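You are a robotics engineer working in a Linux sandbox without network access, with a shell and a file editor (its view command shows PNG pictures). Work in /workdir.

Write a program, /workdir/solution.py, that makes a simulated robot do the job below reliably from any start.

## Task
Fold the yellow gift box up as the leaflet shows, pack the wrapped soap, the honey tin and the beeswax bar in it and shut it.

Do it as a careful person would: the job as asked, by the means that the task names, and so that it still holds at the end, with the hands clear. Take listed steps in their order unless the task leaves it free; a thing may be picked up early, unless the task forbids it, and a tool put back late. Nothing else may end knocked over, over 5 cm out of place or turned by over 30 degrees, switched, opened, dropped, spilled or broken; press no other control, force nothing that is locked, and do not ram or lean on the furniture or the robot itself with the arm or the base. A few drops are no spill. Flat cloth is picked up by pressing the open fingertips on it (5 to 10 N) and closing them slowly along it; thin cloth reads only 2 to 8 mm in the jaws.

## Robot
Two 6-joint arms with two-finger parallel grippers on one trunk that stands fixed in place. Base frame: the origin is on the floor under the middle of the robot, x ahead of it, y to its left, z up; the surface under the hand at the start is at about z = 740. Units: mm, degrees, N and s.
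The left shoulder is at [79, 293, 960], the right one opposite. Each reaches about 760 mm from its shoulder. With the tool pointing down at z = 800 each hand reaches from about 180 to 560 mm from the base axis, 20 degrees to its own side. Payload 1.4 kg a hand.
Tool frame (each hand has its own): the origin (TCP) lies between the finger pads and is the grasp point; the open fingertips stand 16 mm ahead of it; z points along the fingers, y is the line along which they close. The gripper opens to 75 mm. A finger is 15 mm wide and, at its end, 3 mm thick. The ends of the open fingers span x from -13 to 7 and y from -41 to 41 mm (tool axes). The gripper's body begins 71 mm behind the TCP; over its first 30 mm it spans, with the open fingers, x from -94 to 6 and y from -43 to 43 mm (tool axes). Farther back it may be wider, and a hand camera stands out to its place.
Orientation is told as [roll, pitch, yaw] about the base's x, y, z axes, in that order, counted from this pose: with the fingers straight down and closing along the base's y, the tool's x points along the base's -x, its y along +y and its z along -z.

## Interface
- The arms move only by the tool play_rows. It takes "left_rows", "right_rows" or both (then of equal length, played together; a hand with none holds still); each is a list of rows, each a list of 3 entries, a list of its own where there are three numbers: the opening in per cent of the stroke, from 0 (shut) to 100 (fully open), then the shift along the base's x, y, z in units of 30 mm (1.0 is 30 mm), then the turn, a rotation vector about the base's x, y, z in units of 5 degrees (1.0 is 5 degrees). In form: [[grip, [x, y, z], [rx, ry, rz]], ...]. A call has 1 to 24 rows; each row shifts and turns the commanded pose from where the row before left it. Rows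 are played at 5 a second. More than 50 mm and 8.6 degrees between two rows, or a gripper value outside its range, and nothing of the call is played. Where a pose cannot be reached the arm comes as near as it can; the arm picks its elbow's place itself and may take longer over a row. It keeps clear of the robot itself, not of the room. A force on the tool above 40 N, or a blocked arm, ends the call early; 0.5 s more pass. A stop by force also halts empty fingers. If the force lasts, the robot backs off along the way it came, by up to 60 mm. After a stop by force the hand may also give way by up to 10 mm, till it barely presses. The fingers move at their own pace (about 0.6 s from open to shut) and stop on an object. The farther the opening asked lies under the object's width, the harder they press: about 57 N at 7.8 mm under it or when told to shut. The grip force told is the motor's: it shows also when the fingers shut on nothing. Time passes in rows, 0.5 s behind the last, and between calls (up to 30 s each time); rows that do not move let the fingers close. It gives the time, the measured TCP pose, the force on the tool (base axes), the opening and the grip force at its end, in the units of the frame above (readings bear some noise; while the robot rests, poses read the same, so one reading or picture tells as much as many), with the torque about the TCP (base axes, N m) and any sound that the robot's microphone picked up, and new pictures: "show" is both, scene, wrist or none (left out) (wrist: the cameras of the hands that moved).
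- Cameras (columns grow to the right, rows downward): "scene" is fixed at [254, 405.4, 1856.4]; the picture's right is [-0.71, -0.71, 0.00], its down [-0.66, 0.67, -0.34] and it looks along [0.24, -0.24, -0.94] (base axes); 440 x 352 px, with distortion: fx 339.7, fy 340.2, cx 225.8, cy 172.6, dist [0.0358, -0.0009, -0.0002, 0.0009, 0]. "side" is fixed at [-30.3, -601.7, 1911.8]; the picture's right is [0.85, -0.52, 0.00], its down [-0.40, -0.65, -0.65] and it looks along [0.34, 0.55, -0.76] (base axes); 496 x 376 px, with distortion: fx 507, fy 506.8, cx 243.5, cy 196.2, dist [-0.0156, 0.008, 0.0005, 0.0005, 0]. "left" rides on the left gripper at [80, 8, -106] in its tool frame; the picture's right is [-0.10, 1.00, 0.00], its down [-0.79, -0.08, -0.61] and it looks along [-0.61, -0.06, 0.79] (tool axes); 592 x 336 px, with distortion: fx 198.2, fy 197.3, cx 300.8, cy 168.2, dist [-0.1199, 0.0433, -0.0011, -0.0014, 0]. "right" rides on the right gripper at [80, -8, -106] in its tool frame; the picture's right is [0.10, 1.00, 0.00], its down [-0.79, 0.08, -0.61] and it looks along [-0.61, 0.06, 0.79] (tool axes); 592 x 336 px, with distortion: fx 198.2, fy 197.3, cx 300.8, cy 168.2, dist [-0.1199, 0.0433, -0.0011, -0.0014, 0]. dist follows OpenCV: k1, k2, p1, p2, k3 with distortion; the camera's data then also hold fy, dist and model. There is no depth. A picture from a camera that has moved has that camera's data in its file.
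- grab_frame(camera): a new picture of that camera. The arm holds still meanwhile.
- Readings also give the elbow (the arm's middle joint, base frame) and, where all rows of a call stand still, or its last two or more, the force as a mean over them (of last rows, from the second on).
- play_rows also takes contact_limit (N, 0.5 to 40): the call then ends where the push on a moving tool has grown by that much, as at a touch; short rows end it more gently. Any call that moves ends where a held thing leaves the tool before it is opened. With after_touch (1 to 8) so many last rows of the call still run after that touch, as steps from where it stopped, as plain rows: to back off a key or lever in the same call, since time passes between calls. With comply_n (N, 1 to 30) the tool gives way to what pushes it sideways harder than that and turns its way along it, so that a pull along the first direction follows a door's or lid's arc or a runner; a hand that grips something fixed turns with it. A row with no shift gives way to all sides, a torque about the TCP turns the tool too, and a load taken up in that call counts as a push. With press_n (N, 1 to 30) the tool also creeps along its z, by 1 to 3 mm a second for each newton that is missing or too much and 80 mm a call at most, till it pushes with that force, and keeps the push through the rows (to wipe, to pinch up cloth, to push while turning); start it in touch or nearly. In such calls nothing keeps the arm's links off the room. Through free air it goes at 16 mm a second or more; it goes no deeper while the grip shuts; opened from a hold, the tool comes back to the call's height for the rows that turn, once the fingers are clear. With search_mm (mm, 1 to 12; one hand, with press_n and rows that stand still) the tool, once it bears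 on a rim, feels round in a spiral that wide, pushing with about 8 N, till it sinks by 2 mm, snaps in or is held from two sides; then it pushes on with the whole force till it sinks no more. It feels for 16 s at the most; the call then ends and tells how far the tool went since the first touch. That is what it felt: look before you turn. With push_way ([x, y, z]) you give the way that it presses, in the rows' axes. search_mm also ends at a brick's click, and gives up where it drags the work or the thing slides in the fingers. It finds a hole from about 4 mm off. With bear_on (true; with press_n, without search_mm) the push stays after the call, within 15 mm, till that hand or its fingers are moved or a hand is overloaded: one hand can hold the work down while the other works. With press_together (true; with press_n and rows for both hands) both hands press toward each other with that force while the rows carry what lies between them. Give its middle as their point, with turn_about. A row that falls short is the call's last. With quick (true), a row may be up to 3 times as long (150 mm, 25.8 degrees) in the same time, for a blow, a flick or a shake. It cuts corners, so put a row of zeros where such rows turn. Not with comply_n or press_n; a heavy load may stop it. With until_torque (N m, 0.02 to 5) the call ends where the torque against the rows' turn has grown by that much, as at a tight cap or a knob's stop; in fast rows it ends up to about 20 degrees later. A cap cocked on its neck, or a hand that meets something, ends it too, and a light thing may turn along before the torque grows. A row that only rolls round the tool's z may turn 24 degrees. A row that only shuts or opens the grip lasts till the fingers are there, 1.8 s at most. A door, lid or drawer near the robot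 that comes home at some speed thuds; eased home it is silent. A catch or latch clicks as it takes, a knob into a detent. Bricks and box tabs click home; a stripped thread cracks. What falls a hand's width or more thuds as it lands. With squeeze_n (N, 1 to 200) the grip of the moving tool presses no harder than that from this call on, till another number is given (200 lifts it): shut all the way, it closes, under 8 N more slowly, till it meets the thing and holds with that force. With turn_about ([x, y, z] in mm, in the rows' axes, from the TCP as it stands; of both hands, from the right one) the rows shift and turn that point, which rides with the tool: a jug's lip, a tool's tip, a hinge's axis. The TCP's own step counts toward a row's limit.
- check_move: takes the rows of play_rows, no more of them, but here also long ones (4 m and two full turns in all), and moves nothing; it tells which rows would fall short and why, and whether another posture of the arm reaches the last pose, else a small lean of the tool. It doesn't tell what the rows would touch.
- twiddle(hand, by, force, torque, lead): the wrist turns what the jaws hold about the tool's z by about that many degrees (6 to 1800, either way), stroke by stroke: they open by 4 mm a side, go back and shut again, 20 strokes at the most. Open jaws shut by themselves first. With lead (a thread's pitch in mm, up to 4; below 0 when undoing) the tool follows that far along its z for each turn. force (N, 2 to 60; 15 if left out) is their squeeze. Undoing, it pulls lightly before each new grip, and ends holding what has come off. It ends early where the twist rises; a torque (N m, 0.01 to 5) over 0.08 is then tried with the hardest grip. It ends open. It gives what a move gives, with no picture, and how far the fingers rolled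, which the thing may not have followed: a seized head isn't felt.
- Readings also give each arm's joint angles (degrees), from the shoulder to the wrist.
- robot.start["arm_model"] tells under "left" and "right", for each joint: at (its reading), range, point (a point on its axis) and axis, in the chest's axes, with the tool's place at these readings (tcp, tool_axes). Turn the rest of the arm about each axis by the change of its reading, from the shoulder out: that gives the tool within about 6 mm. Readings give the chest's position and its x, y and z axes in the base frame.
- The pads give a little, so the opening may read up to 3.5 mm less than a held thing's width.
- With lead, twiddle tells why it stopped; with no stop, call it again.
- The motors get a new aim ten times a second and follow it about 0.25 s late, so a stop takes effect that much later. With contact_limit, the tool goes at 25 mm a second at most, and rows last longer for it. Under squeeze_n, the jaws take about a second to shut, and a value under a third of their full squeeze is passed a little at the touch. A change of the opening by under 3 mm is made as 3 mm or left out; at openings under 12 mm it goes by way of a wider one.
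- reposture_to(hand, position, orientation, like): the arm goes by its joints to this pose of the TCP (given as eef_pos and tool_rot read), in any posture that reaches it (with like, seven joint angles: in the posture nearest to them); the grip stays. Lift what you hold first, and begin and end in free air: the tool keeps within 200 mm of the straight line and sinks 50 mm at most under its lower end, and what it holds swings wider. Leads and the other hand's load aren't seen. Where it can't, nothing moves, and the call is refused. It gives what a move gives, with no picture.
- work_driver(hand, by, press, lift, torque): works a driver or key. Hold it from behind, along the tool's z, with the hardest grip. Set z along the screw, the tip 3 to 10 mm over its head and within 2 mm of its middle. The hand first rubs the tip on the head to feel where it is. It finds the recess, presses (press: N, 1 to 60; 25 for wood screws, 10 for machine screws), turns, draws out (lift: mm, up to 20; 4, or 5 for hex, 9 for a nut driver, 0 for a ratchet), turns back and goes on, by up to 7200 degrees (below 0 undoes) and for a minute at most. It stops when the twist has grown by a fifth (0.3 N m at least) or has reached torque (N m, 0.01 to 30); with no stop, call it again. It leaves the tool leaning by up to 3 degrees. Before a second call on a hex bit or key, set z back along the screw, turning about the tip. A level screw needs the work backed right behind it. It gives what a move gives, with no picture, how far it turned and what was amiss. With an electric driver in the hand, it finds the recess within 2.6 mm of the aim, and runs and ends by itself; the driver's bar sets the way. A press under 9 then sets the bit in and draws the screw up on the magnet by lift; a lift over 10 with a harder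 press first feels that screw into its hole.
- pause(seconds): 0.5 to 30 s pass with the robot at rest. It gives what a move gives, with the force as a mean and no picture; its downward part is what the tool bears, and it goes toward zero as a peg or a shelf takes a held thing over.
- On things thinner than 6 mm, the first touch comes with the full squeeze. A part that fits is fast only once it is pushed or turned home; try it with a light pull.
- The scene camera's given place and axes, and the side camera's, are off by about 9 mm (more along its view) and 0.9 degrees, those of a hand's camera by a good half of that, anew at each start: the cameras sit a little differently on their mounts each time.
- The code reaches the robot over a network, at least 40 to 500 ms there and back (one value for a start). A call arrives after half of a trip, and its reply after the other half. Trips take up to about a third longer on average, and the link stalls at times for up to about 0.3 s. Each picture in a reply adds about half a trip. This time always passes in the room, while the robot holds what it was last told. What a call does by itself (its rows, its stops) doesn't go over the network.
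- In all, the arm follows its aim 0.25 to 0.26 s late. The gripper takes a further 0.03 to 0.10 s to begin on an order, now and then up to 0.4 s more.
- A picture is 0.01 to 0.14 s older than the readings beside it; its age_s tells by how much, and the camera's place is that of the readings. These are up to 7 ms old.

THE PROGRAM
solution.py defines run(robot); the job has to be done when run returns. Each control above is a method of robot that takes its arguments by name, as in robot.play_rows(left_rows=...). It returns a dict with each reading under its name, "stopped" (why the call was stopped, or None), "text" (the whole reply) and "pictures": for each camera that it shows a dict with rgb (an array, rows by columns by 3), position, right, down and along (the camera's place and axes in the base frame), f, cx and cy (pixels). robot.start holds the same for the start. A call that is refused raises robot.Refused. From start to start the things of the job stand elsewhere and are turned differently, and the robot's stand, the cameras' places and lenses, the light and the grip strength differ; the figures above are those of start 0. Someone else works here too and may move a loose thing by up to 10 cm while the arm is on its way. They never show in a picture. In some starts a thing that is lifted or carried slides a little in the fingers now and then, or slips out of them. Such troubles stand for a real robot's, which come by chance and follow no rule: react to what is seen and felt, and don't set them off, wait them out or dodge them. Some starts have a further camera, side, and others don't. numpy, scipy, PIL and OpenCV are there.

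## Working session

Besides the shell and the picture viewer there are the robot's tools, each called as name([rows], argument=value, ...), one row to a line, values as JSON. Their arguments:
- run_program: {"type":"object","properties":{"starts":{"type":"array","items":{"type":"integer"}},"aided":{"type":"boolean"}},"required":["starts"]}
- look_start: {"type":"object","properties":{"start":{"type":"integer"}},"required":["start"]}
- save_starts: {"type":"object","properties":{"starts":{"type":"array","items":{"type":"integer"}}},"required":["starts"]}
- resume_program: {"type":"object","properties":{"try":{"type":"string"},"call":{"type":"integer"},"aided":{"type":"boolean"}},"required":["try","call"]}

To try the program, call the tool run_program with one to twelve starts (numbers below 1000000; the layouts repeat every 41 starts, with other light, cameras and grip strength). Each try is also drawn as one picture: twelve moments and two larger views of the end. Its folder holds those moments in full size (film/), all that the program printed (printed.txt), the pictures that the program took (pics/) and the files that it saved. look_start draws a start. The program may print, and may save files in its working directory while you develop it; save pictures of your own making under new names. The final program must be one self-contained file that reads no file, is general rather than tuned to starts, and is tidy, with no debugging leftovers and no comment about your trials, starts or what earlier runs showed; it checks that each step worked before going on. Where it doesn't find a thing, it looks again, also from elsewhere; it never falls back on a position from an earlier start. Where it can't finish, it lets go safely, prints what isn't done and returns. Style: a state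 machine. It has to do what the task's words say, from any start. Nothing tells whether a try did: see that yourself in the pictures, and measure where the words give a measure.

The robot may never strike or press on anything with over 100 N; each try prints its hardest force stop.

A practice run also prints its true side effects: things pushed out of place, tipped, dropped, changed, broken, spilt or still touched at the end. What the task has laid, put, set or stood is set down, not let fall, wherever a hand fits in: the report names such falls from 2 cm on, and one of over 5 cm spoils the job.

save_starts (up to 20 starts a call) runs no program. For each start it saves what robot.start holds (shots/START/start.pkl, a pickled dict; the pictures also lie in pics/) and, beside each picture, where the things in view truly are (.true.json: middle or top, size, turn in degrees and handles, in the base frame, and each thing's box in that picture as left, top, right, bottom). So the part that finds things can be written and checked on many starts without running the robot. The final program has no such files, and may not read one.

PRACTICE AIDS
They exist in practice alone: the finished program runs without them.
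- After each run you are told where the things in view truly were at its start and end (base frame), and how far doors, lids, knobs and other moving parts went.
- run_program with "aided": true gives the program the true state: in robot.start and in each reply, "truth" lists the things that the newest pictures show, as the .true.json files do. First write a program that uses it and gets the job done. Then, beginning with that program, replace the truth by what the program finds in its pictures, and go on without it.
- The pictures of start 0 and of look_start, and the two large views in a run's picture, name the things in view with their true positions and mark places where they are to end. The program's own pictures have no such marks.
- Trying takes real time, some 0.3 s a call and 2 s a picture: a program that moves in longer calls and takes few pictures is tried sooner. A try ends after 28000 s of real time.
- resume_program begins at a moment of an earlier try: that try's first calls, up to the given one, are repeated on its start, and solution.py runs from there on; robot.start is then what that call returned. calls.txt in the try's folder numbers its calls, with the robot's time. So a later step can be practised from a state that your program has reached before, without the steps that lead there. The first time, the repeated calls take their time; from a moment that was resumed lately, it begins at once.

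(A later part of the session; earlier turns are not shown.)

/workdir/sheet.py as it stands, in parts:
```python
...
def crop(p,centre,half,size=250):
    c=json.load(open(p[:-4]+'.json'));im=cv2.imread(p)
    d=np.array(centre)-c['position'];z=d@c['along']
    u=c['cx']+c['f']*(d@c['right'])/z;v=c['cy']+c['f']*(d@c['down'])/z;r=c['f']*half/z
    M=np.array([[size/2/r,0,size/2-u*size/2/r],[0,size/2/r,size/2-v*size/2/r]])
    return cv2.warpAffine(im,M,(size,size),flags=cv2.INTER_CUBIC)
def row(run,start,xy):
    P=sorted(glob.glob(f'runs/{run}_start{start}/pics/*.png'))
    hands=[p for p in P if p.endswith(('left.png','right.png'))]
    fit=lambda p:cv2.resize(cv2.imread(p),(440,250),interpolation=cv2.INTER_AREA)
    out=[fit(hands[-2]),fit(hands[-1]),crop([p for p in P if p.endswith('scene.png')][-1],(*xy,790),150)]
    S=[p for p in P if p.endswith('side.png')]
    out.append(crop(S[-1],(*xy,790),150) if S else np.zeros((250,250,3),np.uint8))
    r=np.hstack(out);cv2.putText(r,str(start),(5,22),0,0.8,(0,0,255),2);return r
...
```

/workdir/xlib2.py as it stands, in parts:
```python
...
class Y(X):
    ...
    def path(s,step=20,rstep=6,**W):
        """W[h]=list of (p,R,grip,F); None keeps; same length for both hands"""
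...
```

run_program(starts=[616,618,621,622,626,627,630,633,635,637,640,654], aided=false)

```text
start 616: the program ran to its end; ended at 698 s after 454 calls; force stops 0; side effects: none; picture: runs/072_start616/film.png
truly, at the start (base frame, mm): yellow gift box middle [472.0, 358.0, 741.0], turned -130.0 degrees; wrapped soap middle [508.0, -51.0, 756.0], turned -38.0 degrees; yellow gift box inside top [475.0, 355.0, 743.0], turned -130.0 degrees; honey tin middle [407.0, -197.0, 757.0], turned -35.0 degrees; beeswax bar middle [458.0, -123.0, 756.0], turned -31.0 degrees; yellow gift box right front ear middle [337.0, 332.0, 741.0], turned to -0.0 degrees (shut 90.0, open 0.0); yellow gift box right outer wall middle [391.0, 263.0, 741.0], turned to -0.0 degrees (shut 90.0, open 0.0); yellow gift box right wall top middle [365.0, 233.0, 741.0], turned to 0.0 degrees (shut 90.0, open 0.0); yellow gift box right inner wall middle [340.0, 203.0, 741.0], turned to 0.0 degrees (shut 90.0, open 0.0); yellow gift box front wall middle [405.0, 415.0, 741.0], turned to 0.0 degrees (shut 90.0, open 0.0); yellow gift box right back ear middle [468.0, 220.0, 741.0], turned to 0.0 degrees (shut 90.0, open 0.0); yellow gift box back wall middle [539.0, 301.0, 741.0], turned to -0.0 degrees (shut 90.0, open 0.0); yellow gift box left front ear middle [476.0, 496.0, 741.0], turned to -0.0 degrees (shut 90.0, open 0.0); yellow gift box right lid wing middle [537.0, 167.0, 741.0], turned to 0.0 degrees (shut 90.0, open 0.0); yellow gift box left outer wall middle [553.0, 453.0, 741.0], turned to -0.0 degrees (shut 90.0, open 0.0); yellow gift box lid middle [605.0, 245.0, 741.0], turned to -0.0 degrees (shut 90.0, open 0.0)
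truly, at the end (base frame, mm): yellow gift box inside top [516.0, 184.0, 743.0], turned -32.0 degrees; yellow gift box left wall top middle [441.0, 226.0, 815.0], turned to 82.6 degrees (shut 90.0, open 0.0); yellow gift box left outer wall middle [439.0, 227.0, 778.0], turned to 89.7 degrees (shut 90.0, open 0.0); yellow gift box left inner wall middle [445.0, 224.0, 780.0], turned to 96.7 degrees (shut 90.0, open 0.0); yellow gift box left lid wing middle [452.0, 222.0, 786.0], turned to 95.6 degrees (shut 90.0, open 0.0); goods board middle [458.0, -123.0, 744.0], turned -35.0 degrees
truly, parts that move: yellow gift box right front ear turns from 90 (shut) to 0 (open) degrees: -0 at the start, -32.3 to 138.9 on the way, 89.5 at the end; yellow gift box right outer wall turns from 90 (shut) to 0 (open) degrees: -0 at the start, -0 to 90.3 on the way, 89.8 at the end; yellow gift box right wall top turns from 90 (shut) to 0 (open) degrees: 0 at the start, 0 to 80.4 on the way, 76.3 at the end; yellow gift box right inner wall turns from 90 (shut) to 0 (open) degrees: 0 at the start, 0 to 111.4 on the way, 103 at the end; yellow gift box front wall turns from 90 (shut) to 0 (open) degrees: 0 at the start, 0 to 148.3 on the way, 89.3 at the end; yellow gift box right back ear turns from 90 (shut) to 0 (open) degrees: 0 at the start, 0 to 126.3 on the way, 89.5 at the end; yellow gift box back wall turns from 90 (shut) to 0 (open) degrees: -0 at the start, -0.7 to 91.1 on the way, 91 at the end; yellow gift box left front ear turns from 90 (shut) to 0 (open) degrees: -0 at the start, -32.3 to 142.5 on the way, 89.5 at the end
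The box is folded, packed and shut.

start 618: the program ran to its end; ended at 955 s after 498 calls; force stops 0; side effects: none; picture: runs/072_start618/film.png
truly, at the start (base frame, mm): yellow gift box middle [480.0, 241.0, 741.0], turned -132.0 degrees; wrapped soap middle [699.0, -164.0, 756.0], turned -101.0 degrees; yellow gift box inside top [483.0, 239.0, 743.0], turned -132.0 degrees; honey tin middle [523.0, -139.0, 757.0], turned -98.0 degrees; beeswax bar middle [612.0, -152.0, 756.0], turned -94.0 degrees; yellow gift box right front ear middle [344.0, 219.0, 741.0], turned to -0.0 degrees (shut 90.0, open 0.0); yellow gift box right wall top middle [370.0, 118.0, 741.0], turned to 0.0 degrees (shut 90.0, open 0.0); yellow gift box right inner wall middle [344.0, 89.0, 741.0], turned to 0.0 degrees (shut 90.0, open 0.0); yellow gift box right outer wall middle [397.0, 148.0, 741.0], turned to -0.0 degrees (shut 90.0, open 0.0); yellow gift box front wall middle [415.0, 300.0, 741.0], turned to 0.0 degrees (shut 90.0, open 0.0); yellow gift box right back ear middle [473.0, 103.0, 741.0], turned to 0.0 degrees (shut 90.0, open 0.0); yellow gift box back wall middle [546.0, 182.0, 741.0], turned to -0.0 degrees (shut 90.0, open 0.0); yellow gift box right lid wing middle [540.0, 48.0, 741.0], turned to 0.0 degrees (shut 90.0, open 0.0); yellow gift box left front ear middle [488.0, 379.0, 741.0], turned to -0.0 degrees (shut 90.0, open 0.0); yellow gift box left outer wall middle [564.0, 334.0, 741.0], turned to -0.0 degrees (shut 90.0, open 0.0); yellow gift box lid middle [610.0, 125.0, 741.0], turned to -0.0 degrees (shut 90.0, open 0.0)
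truly, at the end (base frame, mm): yellow gift box inside top [538.0, 110.0, 743.0], turned -41.0 degrees
truly, parts that move: yellow gift box right front ear turns from 90 (shut) to 0 (open) degrees: -0 at the start, -31.9 to 138.3 on the way, 89.5 at the end; yellow gift box right wall top turns from 90 (shut) to 0 (open) degrees: 0 at the start, 0 to 90.8 on the way, 82.6 at the end; yellow gift box right inner wall turns from 90 (shut) to 0 (open) degrees: 0 at the start, -0.1 to 110.6 on the way, 96.7 at the end; yellow gift box right outer wall turns from 90 (shut) to 0 (open) degrees: -0 at the start, -0 to 90.3 on the way, 89.7 at the end; yellow gift box front wall turns from 90 (shut) to 0 (open) degrees: 0 at the start, 0 to 148.2 on the way, 89.3 at the end; yellow gift box right back ear turns from 90 (shut) to 0 (open) degrees: 0 at the start, 0 to 125.9 on the way, 89.5 at the end; yellow gift box back wall turns from 90 (shut) to 0 (open) degrees: -0 at the start, -0.7 to 91.1 on the way, 91 at the end; yellow gift box right lid wing turns from 90 (shut) to 0 (open) degrees: 0 at the start, -2.6 to 163.7 on the way, 95.8 at the end
The box is folded, packed and shut.

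start 621: the program ran to its end; ended at 773 s after 472 calls; force stops 0; side effects: none; picture: runs/072_start621/film.png
truly, at the start (base frame, mm): yellow gift box middle [388.0, 292.0, 741.0], turned -101.0 degrees; wrapped soap middle [449.0, -232.0, 756.0], turned 124.0 degrees; yellow gift box inside top [392.0, 291.0, 743.0], turned -101.0 degrees; honey tin middle [590.0, -124.0, 757.0], turned 127.0 degrees; beeswax bar middle [519.0, -179.0, 756.0], turned 131.0 degrees; yellow gift box right outer wall middle [363.0, 170.0, 741.0], turned to -0.0 degrees (shut 90.0, open 0.0); yellow gift box right wall top middle [355.0, 131.0, 741.0], turned to 0.0 degrees (shut 90.0, open 0.0); yellow gift box right front ear middle [282.0, 204.0, 741.0], turned to -0.0 degrees (shut 90.0, open 0.0); yellow gift box right inner wall middle [347.0, 92.0, 741.0], turned to 0.0 degrees (shut 90.0, open 0.0); yellow gift box right back ear middle [451.0, 169.0, 741.0], turned to 0.0 degrees (shut 90.0, open 0.0); yellow gift box front wall middle [302.0, 310.0, 741.0], turned to 0.0 degrees (shut 90.0, open 0.0); yellow gift box back wall middle [474.0, 275.0, 741.0], turned to -0.0 degrees (shut 90.0, open 0.0); yellow gift box right lid wing middle [537.0, 156.0, 741.0], turned to 0.0 degrees (shut 90.0, open 0.0); yellow gift box lid middle [559.0, 257.0, 741.0], turned to -0.0 degrees (shut 90.0, open 0.0); yellow gift box left front ear middle [325.0, 415.0, 741.0], turned to -0.0 degrees (shut 90.0, open 0.0); yellow gift box left outer wall middle [413.0, 415.0, 741.0], turned to -0.0 degrees (shut 90.0, open 0.0)
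truly, at the end (base frame, mm): yellow gift box inside top [524.0, 105.0, 743.0], turned -42.0 degrees; yellow gift box left wall top middle [458.0, 159.0, 815.0], turned to 82.2 degrees (shut 90.0, open 0.0); goods board middle [519.0, -179.0, 744.0], turned 127.0 degrees
truly, parts that move: yellow gift box right outer wall turns from 90 (shut) to 0 (open) degrees: -0 at the start, -0 to 90.3 on the way, 89.7 at the end; yellow gift box right wall top turns from 90 (shut) to 0 (open) degrees: 0 at the start, -0.1 to 89.8 on the way, 81.4 at the end; yellow gift box right front ear turns from 90 (shut) to 0 (open) degrees: -0 at the start, -43.4 to 132.8 on the way, 89.5 at the end; yellow gift box right inner wall turns from 90 (shut) to 0 (open) degrees: 0 at the start, -0.1 to 111.1 on the way, 97.9 at the end; yellow gift box right back ear turns from 90 (shut) to 0 (open) degrees: 0 at the start, 0 to 127.6 on the way, 89.4 at the end; yellow gift box front wall turns from 90 (shut) to 0 (open) degrees: 0 at the start, 0 to 151.1 on the way, 89.3 at the end; yellow gift box back wall turns from 90 (shut) to 0 (open) degrees: -0 at the start, -0.4 to 91.1 on the way, 91 at the end; yellow gift box right lid wing turns from 90 (shut) to 0 (open) degrees: 0 at the start, -1.9 to 164.8 on the way, 95.4 at the end
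The box is folded, packed and shut.

start 622: the program ran to its end; ended at 805 s after 532 calls; force stops 0; side effects: none; picture: runs/072_start622/film.png
truly, at the start (base frame, mm): yellow gift box middle [465.0, 347.0, 741.0], turned -100.0 degrees; wrapped soap middle [545.0, -52.0, 756.0], turned 74.0 degrees; yellow gift box inside top [469.0, 347.0, 743.0], turned -100.0 degrees; honey tin middle [719.0, -90.0, 757.0], turned 77.0 degrees; beeswax bar middle [631.0, -71.0, 756.0], turned 81.0 degrees; yellow gift box right front ear middle [360.0, 257.0, 741.0], turned to -0.0 degrees (shut 90.0, open 0.0); yellow gift box right outer wall middle [442.0, 224.0, 741.0], turned to -0.0 degrees (shut 90.0, open 0.0); yellow gift box right wall top middle [435.0, 185.0, 741.0], turned to 0.0 degrees (shut 90.0, open 0.0); yellow gift box front wall middle [379.0, 363.0, 741.0], turned to -0.0 degrees (shut 90.0, open 0.0); yellow gift box right inner wall middle [428.0, 147.0, 741.0], turned to 0.0 degrees (shut 90.0, open 0.0); yellow gift box right back ear middle [531.0, 226.0, 741.0], turned to 0.0 degrees (shut 90.0, open 0.0); yellow gift box left front ear middle [399.0, 469.0, 741.0], turned to -0.0 degrees (shut 90.0, open 0.0); yellow gift box back wall middle [552.0, 332.0, 741.0], turned to -0.0 degrees (shut 90.0, open 0.0); yellow gift box left outer wall middle [487.0, 470.0, 741.0], turned to -0.0 degrees (shut 90.0, open 0.0); yellow gift box right lid wing middle [617.0, 214.0, 741.0], turned to 0.0 degrees (shut 90.0, open 0.0); yellow gift box left back ear middle [569.0, 438.0, 741.0], turned to 0.0 degrees (shut 90.0, open 0.0)
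truly, at the end (base frame, mm): yellow gift box middle [514.0, 166.0, 741.0], turned -32.0 degrees; yellow gift box inside top [516.0, 170.0, 743.0], turned -32.0 degrees; yellow gift box left wall top middle [442.0, 211.0, 815.0], turned to 81.2 degrees (shut 90.0, open 0.0); yellow gift box left outer wall middle [439.0, 213.0, 778.0], turned to 89.7 degrees (shut 90.0, open 0.0)
truly, parts that move: yellow gift box right front ear turns from 90 (shut) to 0 (open) degrees: -0 at the start, -52 to 133.2 on the way, 89.5 at the end; yellow gift box right outer wall turns from 90 (shut) to 0 (open) degrees: -0 at the start, -0 to 90.3 on the way, 89.7 at the end; yellow gift box right wall top turns from 90 (shut) to 0 (open) degrees: 0 at the start, -0.7 to 89.2 on the way, 80.1 at the end; yellow gift box front wall turns from 90 (shut) to 0 (open) degrees: -0 at the start, -0 to 153.5 on the way, 89.3 at the end; yellow gift box right inner wall turns from 90 (shut) to 0 (open) degrees: 0 at the start, -0.7 to 111.9 on the way, 99.2 at the end; yellow gift box right back ear turns from 90 (shut) to 0 (open) degrees: 0 at the start, 0 to 129.6 on the way, 89.5 at the end; yellow gift box left front ear turns from 90 (shut) to 0 (open) degrees: -0 at the start, -52 to 145.8 on the way, 89.5 at the end; yellow gift box back wall turns from 90 (shut) to 0 (open) degrees: -0 at the start, -0.7 to 91.1 on the way, 91 at the end
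Trouble in raising the front wall: a move was cut short: stopped in row 12 (right hand): the arm was blocked; the commanded pose is now the measured one
The box is folded, packed and shut.

start 626: the program ran to its end; ended at 898 s after 508 calls; force stops 0; side effects: none; picture: runs/072_start626/film.png
truly, at the start (base frame, mm): yellow gift box middle [312.0, 239.0, 741.0], turned -88.0 degrees; wrapped soap middle [469.0, -2.0, 756.0], turned -10.0 degrees; yellow gift box inside top [316.0, 239.0, 743.0], turned -88.0 degrees; honey tin middle [447.0, -179.0, 757.0], turned -7.0 degrees; beeswax bar middle [458.0, -90.0, 756.0], turned -3.0 degrees; yellow gift box back wall middle [401.0, 243.0, 741.0], turned to -0.0 degrees (shut 90.0, open 0.0); yellow gift box front wall middle [225.0, 236.0, 741.0], turned to -0.0 degrees (shut 90.0, open 0.0); yellow gift box right outer wall middle [318.0, 114.0, 741.0], turned to -0.0 degrees (shut 90.0, open 0.0); yellow gift box right back ear middle [403.0, 135.0, 741.0], turned to 0.0 degrees (shut 90.0, open 0.0); yellow gift box right front ear middle [231.0, 128.0, 741.0], turned to -0.0 degrees (shut 90.0, open 0.0); yellow gift box right wall top middle [320.0, 75.0, 741.0], turned to 0.0 degrees (shut 90.0, open 0.0); yellow gift box left outer wall middle [307.0, 364.0, 741.0], turned to -0.0 degrees (shut 90.0, open 0.0); yellow gift box left back ear middle [394.0, 351.0, 741.0], turned to 0.0 degrees (shut 90.0, open 0.0); yellow gift box left front ear middle [221.0, 343.0, 741.0], turned to -0.0 degrees (shut 90.0, open 0.0); yellow gift box lid middle [487.0, 247.0, 741.0], turned to -0.0 degrees (shut 90.0, open 0.0); yellow gift box right lid wing middle [490.0, 143.0,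 741.0], turned to 0.0 degrees (shut 90.0, open 0.0)
truly, at the end (base frame, mm): yellow gift box inside top [495.0, 172.0, 743.0], turned -32.0 degrees; yellow gift box left wall top middle [421.0, 214.0, 815.0], turned to 84.7 degrees (shut 90.0, open 0.0); yellow gift box left outer wall middle [418.0, 216.0, 778.0], turned to 89.6 degrees (shut 90.0, open 0.0); yellow gift box left inner wall middle [424.0, 212.0, 780.0], turned to 94.7 degrees (shut 90.0, open 0.0); yellow gift box left lid wing middle [431.0, 210.0, 786.0], turned to 95.4 degrees (shut 90.0, open 0.0)
truly, parts that move: yellow gift box back wall turns from 90 (shut) to 0 (open) degrees: -0 at the start, -0.5 to 91.1 on the way, 91 at the end; yellow gift box front wall turns from 90 (shut) to 0 (open) degrees: -0 at the start, -0 to 146.2 on the way, 89.3 at the end; yellow gift box right outer wall turns from 90 (shut) to 0 (open) degrees: -0 at the start, -0 to 90.3 on the way, 89.7 at the end; yellow gift box right back ear turns from 90 (shut) to 0 (open) degrees: 0 at the start, 0 to 125.7 on the way, 89.5 at the end; yellow gift box right front ear turns from 90 (shut) to 0 (open) degrees: -0 at the start, -26.3 to 140 on the way, 89.5 at the end; yellow gift box right wall top turns from 90 (shut) to 0 (open) degrees: 0 at the start, 0 to 92.3 on the way, 78.9 at the end; yellow gift box left outer wall turns from 90 (shut) to 0 (open) degrees: -0 at the start, -0 to 90.3 on the way, 89.6 at the end; yellow gift box left back ear turns from 90 (shut) to 0 (open) degrees: 0 at the start, 0 to 126.6 on the way, 89.5 at the end
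The box is folded, packed and shut.

start 627: the program ran to its end; ended at 673 s after 455 calls; force stops 0; side effects: none; picture: runs/072_start627/film.png
truly, at the start (base frame, mm): yellow gift box middle [366.0, 195.0, 741.0], turned -82.0 degrees; wrapped soap middle [643.0, -234.0, 756.0], turned -116.0 degrees; yellow gift box inside top [370.0, 196.0, 743.0], turned -82.0 degrees; honey tin middle [479.0, -164.0, 757.0], turned -113.0 degrees; beeswax bar middle [562.0, -199.0, 756.0], turned -109.0 degrees; yellow gift box front wall middle [279.0, 183.0, 741.0], turned to -0.0 degrees (shut 90.0, open 0.0); yellow gift box back wall middle [453.0, 208.0, 741.0], turned to -0.0 degrees (shut 90.0, open 0.0); yellow gift box right outer wall middle [384.0, 72.0, 741.0], turned to -0.0 degrees (shut 90.0, open 0.0); yellow gift box right front ear middle [296.0, 76.0, 741.0], turned to -0.0 degrees (shut 90.0, open 0.0); yellow gift box left outer wall middle [348.0, 319.0, 741.0], turned to -0.0 degrees (shut 90.0, open 0.0); yellow gift box left front ear middle [265.0, 289.0, 741.0], turned to -0.0 degrees (shut 90.0, open 0.0); yellow gift box right back ear middle [467.0, 101.0, 741.0], turned to 0.0 degrees (shut 90.0, open 0.0); yellow gift box left back ear middle [436.0, 315.0, 741.0], turned to 0.0 degrees (shut 90.0, open 0.0); yellow gift box right wall top middle [390.0, 32.0, 741.0], turned to 0.0 degrees (shut 90.0, open 0.0); yellow gift box left wall top middle [342.0, 358.0, 741.0], turned to 0.0 degrees (shut 90.0, open 0.0); yellow gift box lid middle [539.0, 221.0, 741.0], turned to -0.0 degrees (shut 90.0, open 0.0)
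truly, at the end (base frame, mm): yellow gift box inside top [525.0, 47.0, 743.0], turned -52.0 degrees
truly, parts that move: yellow gift box front wall turns from 90 (shut) to 0 (open) degrees: -0 at the start, -0 to 146.6 on the way, 89.3 at the end; yellow gift box back wall turns from 90 (shut) to 0 (open) degrees: -0 at the start, -0.8 to 91.1 on the way, 91 at the end; yellow gift box right outer wall turns from 90 (shut) to 0 (open) degrees: -0 at the start, -0 to 90.3 on the way, 89.7 at the end; yellow gift box right front ear turns from 90 (shut) to 0 (open) degrees: -0 at the start, -27.8 to 143.1 on the way, 89.5 at the end; yellow gift box left outer wall turns from 90 (shut) to 0 (open) degrees: -0 at the start, -0 to 90.3 on the way, 89.7 at the end; yellow gift box left front ear turns from 90 (shut) to 0 (open) degrees: -0 at the start, -27.8 to 145.8 on the way, 89.5 at the end; yellow gift box right back ear turns from 90 (shut) to 0 (open) degrees: 0 at the start, 0 to 126 on the way, 89.5 at the end; yellow gift box left back ear turns from 90 (shut) to 0 (open) degrees: 0 at the start, 0 to 128 on the way, 89.5 at the end
The box is folded, packed and shut.

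start 630: the program ran to its end; ended at 629 s after 452 calls; force stops 0; side effects: none; picture: runs/072_start630/film.png
truly, at the start (base frame, mm): yellow gift box middle [376.0, 353.0, 741.0], turned -107.0 degrees; wrapped soap middle [427.0, -14.0, 756.0], turned -3.0 degrees; yellow gift box inside top [380.0, 351.0, 743.0], turned -107.0 degrees; honey tin middle [426.0, -192.0, 757.0], turned 0.0 degrees; beeswax bar middle [427.0, -102.0, 756.0], turned 4.0 degrees; yellow gift box right outer wall middle [340.0, 233.0, 741.0], turned to -0.0 degrees (shut 90.0, open 0.0); yellow gift box right front ear middle [262.0, 275.0, 741.0], turned to -0.0 degrees (shut 90.0, open 0.0); yellow gift box right wall top middle [329.0, 195.0, 741.0], turned to 0.0 degrees (shut 90.0, open 0.0); yellow gift box right back ear middle [428.0, 224.0, 741.0], turned to 0.0 degrees (shut 90.0, open 0.0); yellow gift box right inner wall middle [317.0, 158.0, 741.0], turned to 0.0 degrees (shut 90.0, open 0.0); yellow gift box front wall middle [293.0, 378.0, 741.0], turned to 0.0 degrees (shut 90.0, open 0.0); yellow gift box back wall middle [461.0, 327.0, 741.0], turned to -0.0 degrees (shut 90.0, open 0.0); yellow gift box right lid wing middle [512.0, 203.0, 741.0], turned to 0.0 degrees (shut 90.0, open 0.0); yellow gift box left front ear middle [325.0, 481.0, 741.0], turned to -0.0 degrees (shut 90.0, open 0.0); yellow gift box lid middle [543.0, 302.0, 741.0], turned to -0.0 degrees (shut 90.0, open 0.0); yellow gift box left outer wall middle [413.0, 472.0, 741.0], turned to -0.0 degrees (shut 90.0, open 0.0)
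truly, at the end (base frame, mm): yellow gift box inside top [541.0, 150.0, 743.0], turned -32.0 degrees; yellow gift box left wall top middle [467.0, 192.0, 815.0], turned to 81.8 degrees (shut 90.0, open 0.0); yellow gift box left outer wall middle [464.0, 194.0, 778.0], turned to 89.7 degrees (shut 90.0, open 0.0); yellow gift box left inner wall middle [470.0, 190.0, 780.0], turned to 97.6 degrees (shut 90.0, open 0.0); goods board middle [427.0, -102.0, 744.0], turned 0.0 degrees; yellow gift box left lid wing middle [477.0, 188.0, 786.0], turned to 94.8 degrees (shut 90.0, open 0.0)
truly, parts that move: yellow gift box right outer wall turns from 90 (shut) to 0 (open) degrees: -0 at the start, -0 to 90.3 on the way, 89.7 at the end; yellow gift box right front ear turns from 90 (shut) to 0 (open) degrees: -0 at the start, -27.9 to 137.7 on the way, 89.5 at the end; yellow gift box right wall top turns from 90 (shut) to 0 (open) degrees: 0 at the start, -0.1 to 89 on the way, 77.3 at the end; yellow gift box right back ear turns from 90 (shut) to 0 (open) degrees: 0 at the start, 0 to 125.9 on the way, 89.5 at the end; yellow gift box right inner wall turns from 90 (shut) to 0 (open) degrees: 0 at the start, -0.3 to 111.1 on the way, 102 at the end; yellow gift box front wall turns from 90 (shut) to 0 (open) degrees: 0 at the start, 0 to 147.3 on the way, 89.3 at the end; yellow gift box back wall turns from 90 (shut) to 0 (open) degrees: -0 at the start, -0.9 to 91.1 on the way, 91 at the end; yellow gift box right lid wing turns from 90 (shut) to 0 (open) degrees: 0 at the start, -2.2 to 168.1 on the way, 96.4 at the end
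The box is folded, packed and shut.

start 633: the program ran to its end; ended at 666 s after 449 calls; force stops 0; side effects: none; picture: runs/072_start633/film.png
truly, at the start (base frame, mm): yellow gift box middle [470.0, 228.0, 741.0], turned -109.0 degrees; wrapped soap middle [549.0, -192.0, 756.0], turned -119.0 degrees; yellow gift box inside top [474.0, 227.0, 743.0], turned -109.0 degrees; honey tin middle [389.0, -115.0, 757.0], turned -116.0 degrees; beeswax bar middle [470.0, -154.0, 756.0], turned -112.0 degrees; yellow gift box right front ear middle [354.0, 154.0, 741.0], turned to -0.0 degrees (shut 90.0, open 0.0); yellow gift box front wall middle [387.0, 256.0, 741.0], turned to 0.0 degrees (shut 90.0, open 0.0); yellow gift box right outer wall middle [430.0, 110.0, 741.0], turned to -0.0 degrees (shut 90.0, open 0.0); yellow gift box right wall top middle [418.0, 72.0, 741.0], turned to 0.0 degrees (shut 90.0, open 0.0); yellow gift box left front ear middle [422.0, 358.0, 741.0], turned to -0.0 degrees (shut 90.0, open 0.0); yellow gift box right inner wall middle [405.0, 35.0, 741.0], turned to 0.0 degrees (shut 90.0, open 0.0); yellow gift box right back ear middle [518.0, 99.0, 741.0], turned to 0.0 degrees (shut 90.0, open 0.0); yellow gift box back wall middle [554.0, 200.0, 741.0], turned to -0.0 degrees (shut 90.0, open 0.0); yellow gift box left outer wall middle [510.0, 347.0, 741.0], turned to -0.0 degrees (shut 90.0, open 0.0); yellow gift box left wall top middle [523.0, 385.0, 741.0], turned to 0.0 degrees (shut 90.0, open 0.0); yellow gift box left back ear middle [586.0, 303.0, 741.0], turned to 0.0 degrees (shut 90.0, open 0.0)
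truly, at the end (base frame, mm): yellow gift box inside top [528.0, 108.0, 743.0], turned -42.0 degrees; goods board middle [470.0, -154.0, 744.0], turned -116.0 degrees; yellow gift box left wall top middle [462.0, 163.0, 815.0], turned to 82.4 degrees (shut 90.0, open 0.0); yellow gift box left outer wall middle [460.0, 165.0, 778.0], turned to 89.7 degrees (shut 90.0, open 0.0)
truly, parts that move: yellow gift box right front ear turns from 90 (shut) to 0 (open) degrees: -0 at the start, -20.5 to 138.9 on the way, 89.5 at the end; yellow gift box front wall turns from 90 (shut) to 0 (open) degrees: 0 at the start, 0 to 144.1 on the way, 89.3 at the end; yellow gift box right outer wall turns from 90 (shut) to 0 (open) degrees: -0 at the start, -0 to 90.3 on the way, 89.7 at the end; yellow gift box right wall top turns from 90 (shut) to 0 (open) degrees: 0 at the start, 0 to 83.1 on the way, 78.5 at the end; yellow gift box left front ear turns from 90 (shut) to 0 (open) degrees: -0 at the start, -20.5 to 140.7 on the way, 89.5 at the end; yellow gift box right inner wall turns from 90 (shut) to 0 (open) degrees: 0 at the start, 0 to 110.8 on the way, 100.8 at the end; yellow gift box right back ear turns from 90 (shut) to 0 (open) degrees: 0 at the start, 0 to 126 on the way, 89.5 at the end; yellow gift box back wall turns from 90 (shut) to 0 (open) degrees: -0 at the start, -1.2 to 91.1 on the way, 91 at the end
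The box is folded, packed and shut.

start 635: the program ran to its end; ended at 650 s after 462 calls; force stops 0; side effects: none; picture: runs/072_start635/film.png
truly, at the start (base frame, mm): yellow gift box middle [437.0, 162.0, 741.0], turned -106.0 degrees; wrapped soap middle [490.0, -229.0, 756.0], turned 107.0 degrees; yellow gift box inside top [441.0, 161.0, 743.0], turned -106.0 degrees; honey tin middle [658.0, -169.0, 757.0], turned 110.0 degrees; beeswax bar middle [573.0, -199.0, 756.0], turned 114.0 degrees; yellow gift box front wall middle [353.0, 186.0, 741.0], turned to 0.0 degrees (shut 90.0, open 0.0); yellow gift box right front ear middle [325.0, 82.0, 741.0], turned to -0.0 degrees (shut 90.0, open 0.0); yellow gift box left front ear middle [383.0, 289.0, 741.0], turned to -0.0 degrees (shut 90.0, open 0.0); yellow gift box right outer wall middle [403.0, 41.0, 741.0], turned to -0.0 degrees (shut 90.0, open 0.0); yellow gift box left outer wall middle [471.0, 282.0, 741.0], turned to -0.0 degrees (shut 90.0, open 0.0); yellow gift box back wall middle [522.0, 138.0, 741.0], turned to -0.0 degrees (shut 90.0, open 0.0); yellow gift box right wall top middle [392.0, 3.0, 741.0], turned to 0.0 degrees (shut 90.0, open 0.0); yellow gift box right inner wall middle [382.0, -34.0, 741.0], turned to 0.0 degrees (shut 90.0, open 0.0); goods board middle [573.0, -199.0, 744.0], turned 110.0 degrees; yellow gift box right back ear middle [491.0, 35.0, 741.0], turned to 0.0 degrees (shut 90.0, open 0.0); yellow gift box left wall top middle [482.0, 320.0, 741.0], turned to 0.0 degrees (shut 90.0, open 0.0)
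truly, at the end (base frame, mm): yellow gift box inside top [545.0, 112.0, 743.0], turned -41.0 degrees
truly, parts that move: yellow gift box front wall turns from 90 (shut) to 0 (open) degrees: 0 at the start, 0 to 147.4 on the way, 89.3 at the end; yellow gift box right front ear turns from 90 (shut) to 0 (open) degrees: -0 at the start, -28 to 141.9 on the way, 89.5 at the end; yellow gift box left front ear turns from 90 (shut) to 0 (open) degrees: -0 at the start, -28 to 140.8 on the way, 89.5 at the end; yellow gift box right outer wall turns from 90 (shut) to 0 (open) degrees: -0 at the start, -0 to 90.3 on the way, 89.8 at the end; yellow gift box left outer wall turns from 90 (shut) to 0 (open) degrees: -0 at the start, -0 to 90.3 on the way, 89.7 at the end; yellow gift box back wall turns from 90 (shut) to 0 (open) degrees: -0 at the start, -1.1 to 91.1 on the way, 91 at the end; yellow gift box right wall top turns from 90 (shut) to 0 (open) degrees: 0 at the start, 0 to 82.8 on the way, 76.2 at the end; yellow gift box right inner wall turns from 90 (shut) to 0 (open) degrees: 0 at the start, -0.1 to 112.1 on the way, 103.1 at the end
The box is folded, packed and shut.

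start 637: the program ran to its end; ended at 812 s after 482 calls; force stops 0; side effects: none; picture: runs/072_start637/film.png
truly, at the start (base frame, mm): yellow gift box middle [435.0, 96.0, 741.0], turned -93.0 degrees; wrapped soap middle [448.0, -253.0, 756.0], turned 29.0 degrees; yellow gift box inside top [439.0, 95.0, 743.0], turned -93.0 degrees; honey tin middle [542.0, -404.0, 757.0], turned 32.0 degrees; beeswax bar middle [494.0, -328.0, 756.0], turned 36.0 degrees; yellow gift box front wall middle [347.0, 99.0, 741.0], turned to 0.0 degrees (shut 90.0, open 0.0); yellow gift box right front ear middle [343.0, -8.0, 741.0], turned to -0.0 degrees (shut 90.0, open 0.0); goods board middle [494.0, -328.0, 744.0], turned 32.0 degrees; yellow gift box left front ear middle [353.0, 207.0, 741.0], turned to -0.0 degrees (shut 90.0, open 0.0); yellow gift box right inner wall middle [426.0, -108.0, 741.0], turned to 0.0 degrees (shut 90.0, open 0.0); yellow gift box right outer wall middle [429.0, -29.0, 741.0], turned to -0.0 degrees (shut 90.0, open 0.0); yellow gift box right wall top middle [427.0, -69.0, 741.0], turned to 0.0 degrees (shut 90.0, open 0.0); yellow gift box left outer wall middle [440.0, 221.0, 741.0], turned to -0.0 degrees (shut 90.0, open 0.0); yellow gift box back wall middle [523.0, 92.0, 741.0], turned to -0.0 degrees (shut 90.0, open 0.0); yellow gift box right back ear middle [516.0, -16.0, 741.0], turned to 0.0 degrees (shut 90.0, open 0.0); yellow gift box left wall top middle [442.0, 260.0, 741.0], turned to 0.0 degrees (shut 90.0, open 0.0)
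truly, at the end (base frame, mm): yellow gift box inside top [545.0, 86.0, 743.0], turned -52.0 degrees; goods board middle [494.0, -328.0, 744.0], turned 32.0 degrees
truly, parts that move: yellow gift box front wall turns from 90 (shut) to 0 (open) degrees: 0 at the start, 0 to 149 on the way, 89.3 at the end; yellow gift box right front ear turns from 90 (shut) to 0 (open) degrees: -0 at the start, -35.6 to 136.8 on the way, 89.5 at the end; yellow gift box left front ear turns from 90 (shut) to 0 (open) degrees: -0 at the start, -35.6 to 145.4 on the way, 89.5 at the end; yellow gift box right inner wall turns from 90 (shut) to 0 (open) degrees: 0 at the start, -0.8 to 110 on the way, 98 at the end; yellow gift box right outer wall turns from 90 (shut) to 0 (open) degrees: -0 at the start, -0 to 90.3 on the way, 89.7 at the end; yellow gift box right wall top turns from 90 (shut) to 0 (open) degrees: 0 at the start, -0.6 to 91.3 on the way, 81.4 at the end; yellow gift box left outer wall turns from 90 (shut) to 0 (open) degrees: -0 at the start, -0 to 90.3 on the way, 89.7 at the end; yellow gift box back wall turns from 90 (shut) to 0 (open) degrees: -0 at the start, -0.6 to 91.1 on the way, 91 at the end
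Trouble in packing: the right fingers are 0.0 mm apart, not 49 to 60
The box is folded, packed and shut.

start 640: the program ran to its end; ended at 786 s after 486 calls; force stops 0; side effects: none; picture: runs/072_start640/film.png
truly, at the start (base frame, mm): yellow gift box middle [464.0, 156.0, 741.0], turned -58.0 degrees; wrapped soap middle [450.0, -255.0, 756.0], turned 81.0 degrees; yellow gift box inside top [468.0, 158.0, 743.0], turned -58.0 degrees; honey tin middle [627.0, -274.0, 757.0], turned 84.0 degrees; beeswax bar middle [538.0, -264.0, 756.0], turned 88.0 degrees; yellow gift box front wall middle [390.0, 109.0, 741.0], turned to 0.0 degrees (shut 90.0, open 0.0); yellow gift box left front ear middle [334.0, 201.0, 741.0], turned to -0.0 degrees (shut 90.0, open 0.0); yellow gift box right front ear middle [449.0, 19.0, 741.0], turned to -0.0 degrees (shut 90.0, open 0.0); yellow gift box left outer wall middle [397.0, 261.0, 741.0], turned to -0.0 degrees (shut 90.0, open 0.0); yellow gift box left wall top middle [376.0, 295.0, 741.0], turned to 0.0 degrees (shut 90.0, open 0.0); yellow gift box right outer wall middle [531.0, 50.0, 741.0], turned to -0.0 degrees (shut 90.0, open 0.0); yellow gift box left inner wall middle [355.0, 328.0, 741.0], turned to 0.0 degrees (shut 90.0, open 0.0); yellow gift box right wall top middle [552.0, 17.0, 741.0], turned to 0.0 degrees (shut 90.0, open 0.0); yellow gift box back wall middle [539.0, 203.0, 741.0], turned to -0.0 degrees (shut 90.0, open 0.0); yellow gift box right inner wall middle [573.0, -16.0, 741.0], turned to 0.0 degrees (shut 90.0, open 0.0); yellow gift box left back ear middle [480.0, 293.0, 741.0], turned to 0.0 degrees (shut 90.0, open 0.0)
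truly, at the end (base frame, mm): yellow gift box inside top [542.0, 132.0, 743.0], turned -41.0 degrees; goods board middle [538.0, -264.0, 744.0], turned 84.0 degrees; yellow gift box left wall top middle [475.0, 185.0, 815.0], turned to 81.2 degrees (shut 90.0, open 0.0)
truly, parts that move: yellow gift box front wall turns from 90 (shut) to 0 (open) degrees: 0 at the start, 0 to 148.9 on the way, 89.3 at the end; yellow gift box left front ear turns from 90 (shut) to 0 (open) degrees: -0 at the start, -34.8 to 139.4 on the way, 89.5 at the end; yellow gift box right front ear turns from 90 (shut) to 0 (open) degrees: -0 at the start, -34.8 to 146.4 on the way, 89.5 at the end; yellow gift box left outer wall turns from 90 (shut) to 0 (open) degrees: -0 at the start, -0 to 90.3 on the way, 89.7 at the end; yellow gift box left wall top turns from 90 (shut) to 0 (open) degrees: 0 at the start, 0 to 99.5 on the way, 81.2 at the end; yellow gift box right outer wall turns from 90 (shut) to 0 (open) degrees: -0 at the start, -0 to 90.3 on the way, 89.7 at the end; yellow gift box left inner wall turns from 90 (shut) to 0 (open) degrees: 0 at the start, 0 to 109.4 on the way, 98.1 at the end; yellow gift box right wall top turns from 90 (shut) to 0 (open) degrees: 0 at the start, 0 to 89.3 on the way, 80 at the end
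Trouble in raising the front wall: a move was cut short: out of reach
The box is folded, packed and shut.

start 654: the program ran to its end; ended at 757 s after 512 calls; force stops 0; side effects: none; picture: runs/072_start654/film.png
truly, at the start (base frame, mm): yellow gift box middle [471.0, 218.0, 741.0], turned -102.0 degrees; wrapped soap middle [655.0, -212.0, 756.0], turned 155.0 degrees; yellow gift box inside top [475.0, 217.0, 743.0], turned -102.0 degrees; honey tin middle [723.0, -47.0, 757.0], turned 158.0 degrees; beeswax bar middle [689.0, -130.0, 756.0], turned 162.0 degrees; yellow gift box right front ear middle [365.0, 130.0, 741.0], turned to -0.0 degrees (shut 90.0, open 0.0); yellow gift box front wall middle [386.0, 236.0, 741.0], turned to -0.0 degrees (shut 90.0, open 0.0); yellow gift box right outer wall middle [446.0, 95.0, 741.0], turned to -0.0 degrees (shut 90.0, open 0.0); yellow gift box right wall top middle [438.0, 56.0, 741.0], turned to 0.0 degrees (shut 90.0, open 0.0); yellow gift box right inner wall middle [430.0, 18.0, 741.0], turned to 0.0 degrees (shut 90.0, open 0.0); yellow gift box right back ear middle [534.0, 94.0, 741.0], turned to 0.0 degrees (shut 90.0, open 0.0); yellow gift box left front ear middle [409.0, 341.0, 741.0], turned to -0.0 degrees (shut 90.0, open 0.0); yellow gift box back wall middle [558.0, 200.0, 741.0], turned to -0.0 degrees (shut 90.0, open 0.0); yellow gift box left outer wall middle [497.0, 340.0, 741.0], turned to -0.0 degrees (shut 90.0, open 0.0); yellow gift box left wall top middle [505.0, 379.0, 741.0], turned to 0.0 degrees (shut 90.0, open 0.0); yellow gift box right lid wing middle [620.0, 81.0, 741.0], turned to 0.0 degrees (shut 90.0, open 0.0)
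truly, at the end (base frame, mm): yellow gift box inside top [541.0, 135.0, 743.0], turned -41.0 degrees; yellow gift box left wall top middle [474.0, 188.0, 815.0], turned to 83.4 degrees (shut 90.0, open 0.0)
truly, parts that move: yellow gift box right front ear turns from 90 (shut) to 0 (open) degrees: -0 at the start, -62.3 to 137.6 on the way, 89.5 at the end; yellow gift box front wall turns from 90 (shut) to 0 (open) degrees: -0 at the start, -0 to 156.5 on the way, 89.3 at the end; yellow gift box right outer wall turns from 90 (shut) to 0 (open) degrees: -0 at the start, -0 to 90.3 on the way, 89.6 at the end; yellow gift box right wall top turns from 90 (shut) to 0 (open) degrees: 0 at the start, -0.6 to 98.4 on the way, 87.2 at the end; yellow gift box right inner wall turns from 90 (shut) to 0 (open) degrees: 0 at the start, -1.1 to 110.3 on the way, 92.2 at the end; yellow gift box right back ear turns from 90 (shut) to 0 (open) degrees: 0 at the start, 0 to 125.9 on the way, 89.4 at the end; yellow gift box left front ear turns from 90 (shut) to 0 (open) degrees: -0 at the start, -62.3 to 142.6 on the way, 89.5 at the end; yellow gift box back wall turns from 90 (shut) to 0 (open) degrees: -0 at the start, -1 to 91.1 on the way, 91 at the end
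The box is folded, packed and shut.
```

```bash
cd /workdir
cat > sheet3.py <<'E'
from sheet import *
ends={616:(516,184),618:(538,110),621:(524,105),622:(516,170),626:(495,172),627:(525,47),630:(541,150),633:(528,108),635:(545,112),637:(545,86),640:(542,132),654:(541,135)}
def row2(run,start,xy):
    P=sorted(glob.glob(f'runs/{run}_start{start}/pics/*.png'))
    names=[os.path.basename(p)[4:-4] for p in P]
    last=max(i for i in range(len(P)-3) if names[i:i+4]==['right','right','scene','right'])
    scenes=[p for p in P[last+4:] if p.endswith('scene.png')][:3]
    out=[cv2.resize(cv2.imread(P[last+3]),(440,250),interpolation=cv2.INTER_AREA)]
    out+=[crop(p,(*xy,770),170) for p in scenes[:2]]
    out.append(crop([p for p in P if p.endswith('scene.png')][-1],(*xy,790),150))
    S=[p for p in P if p.endswith('side.png')]
    out.append(crop(S[-1],(*xy,790),150) if S else np.zeros((250,250,3),np.uint8))
    r=np.hstack(out);cv2.putText(r,str(start),(5,22),0,0.8,(0,0,255),2);return r
rows=[row2('072',s,xy) for s,xy in ends.items()]
for k in range(3): cv2.imwrite(f'check072_{k}.png',np.vstack(rows[4*k:4*k+4]))
E
python3 sheet3.py; ls runs/072_start637/pics | grep png | tail -62 | tr '\n' ' '
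```

```text
246_scene.png 247_side.png 248_left.png 250_scene.png 251_left.png 263_scene.png 264_side.png 265_left.png 267_scene.png 268_left.png 275_scene.png 276_right.png 292_scene.png 293_left.png 310_scene.png 311_left.png 319_right.png 321_right.png 329_scene.png 330_right.png 335_right.png 337_right.png 343_scene.png 344_right.png 351_right.png 353_right.png 366_scene.png 367_side.png 368_left.png 369_right.png 372_scene.png 373_side.png 375_right.png 377_right.png 383_scene.png 384_right.png 392_scene.png 393_left.png 401_scene.png 402_right.png 418_scene.png 419_side.png 420_right.png 423_scene.png 424_right.png 440_scene.png 441_side.png 442_right.png 447_scene.png 448_right.png 454_scene.png 455_left.png 470_scene.png 471_side.png 472_left.png 475_scene.png 476_left.png 502_scene.png 503_side.png 504_left.png 507_scene.png 508_side.png 
```

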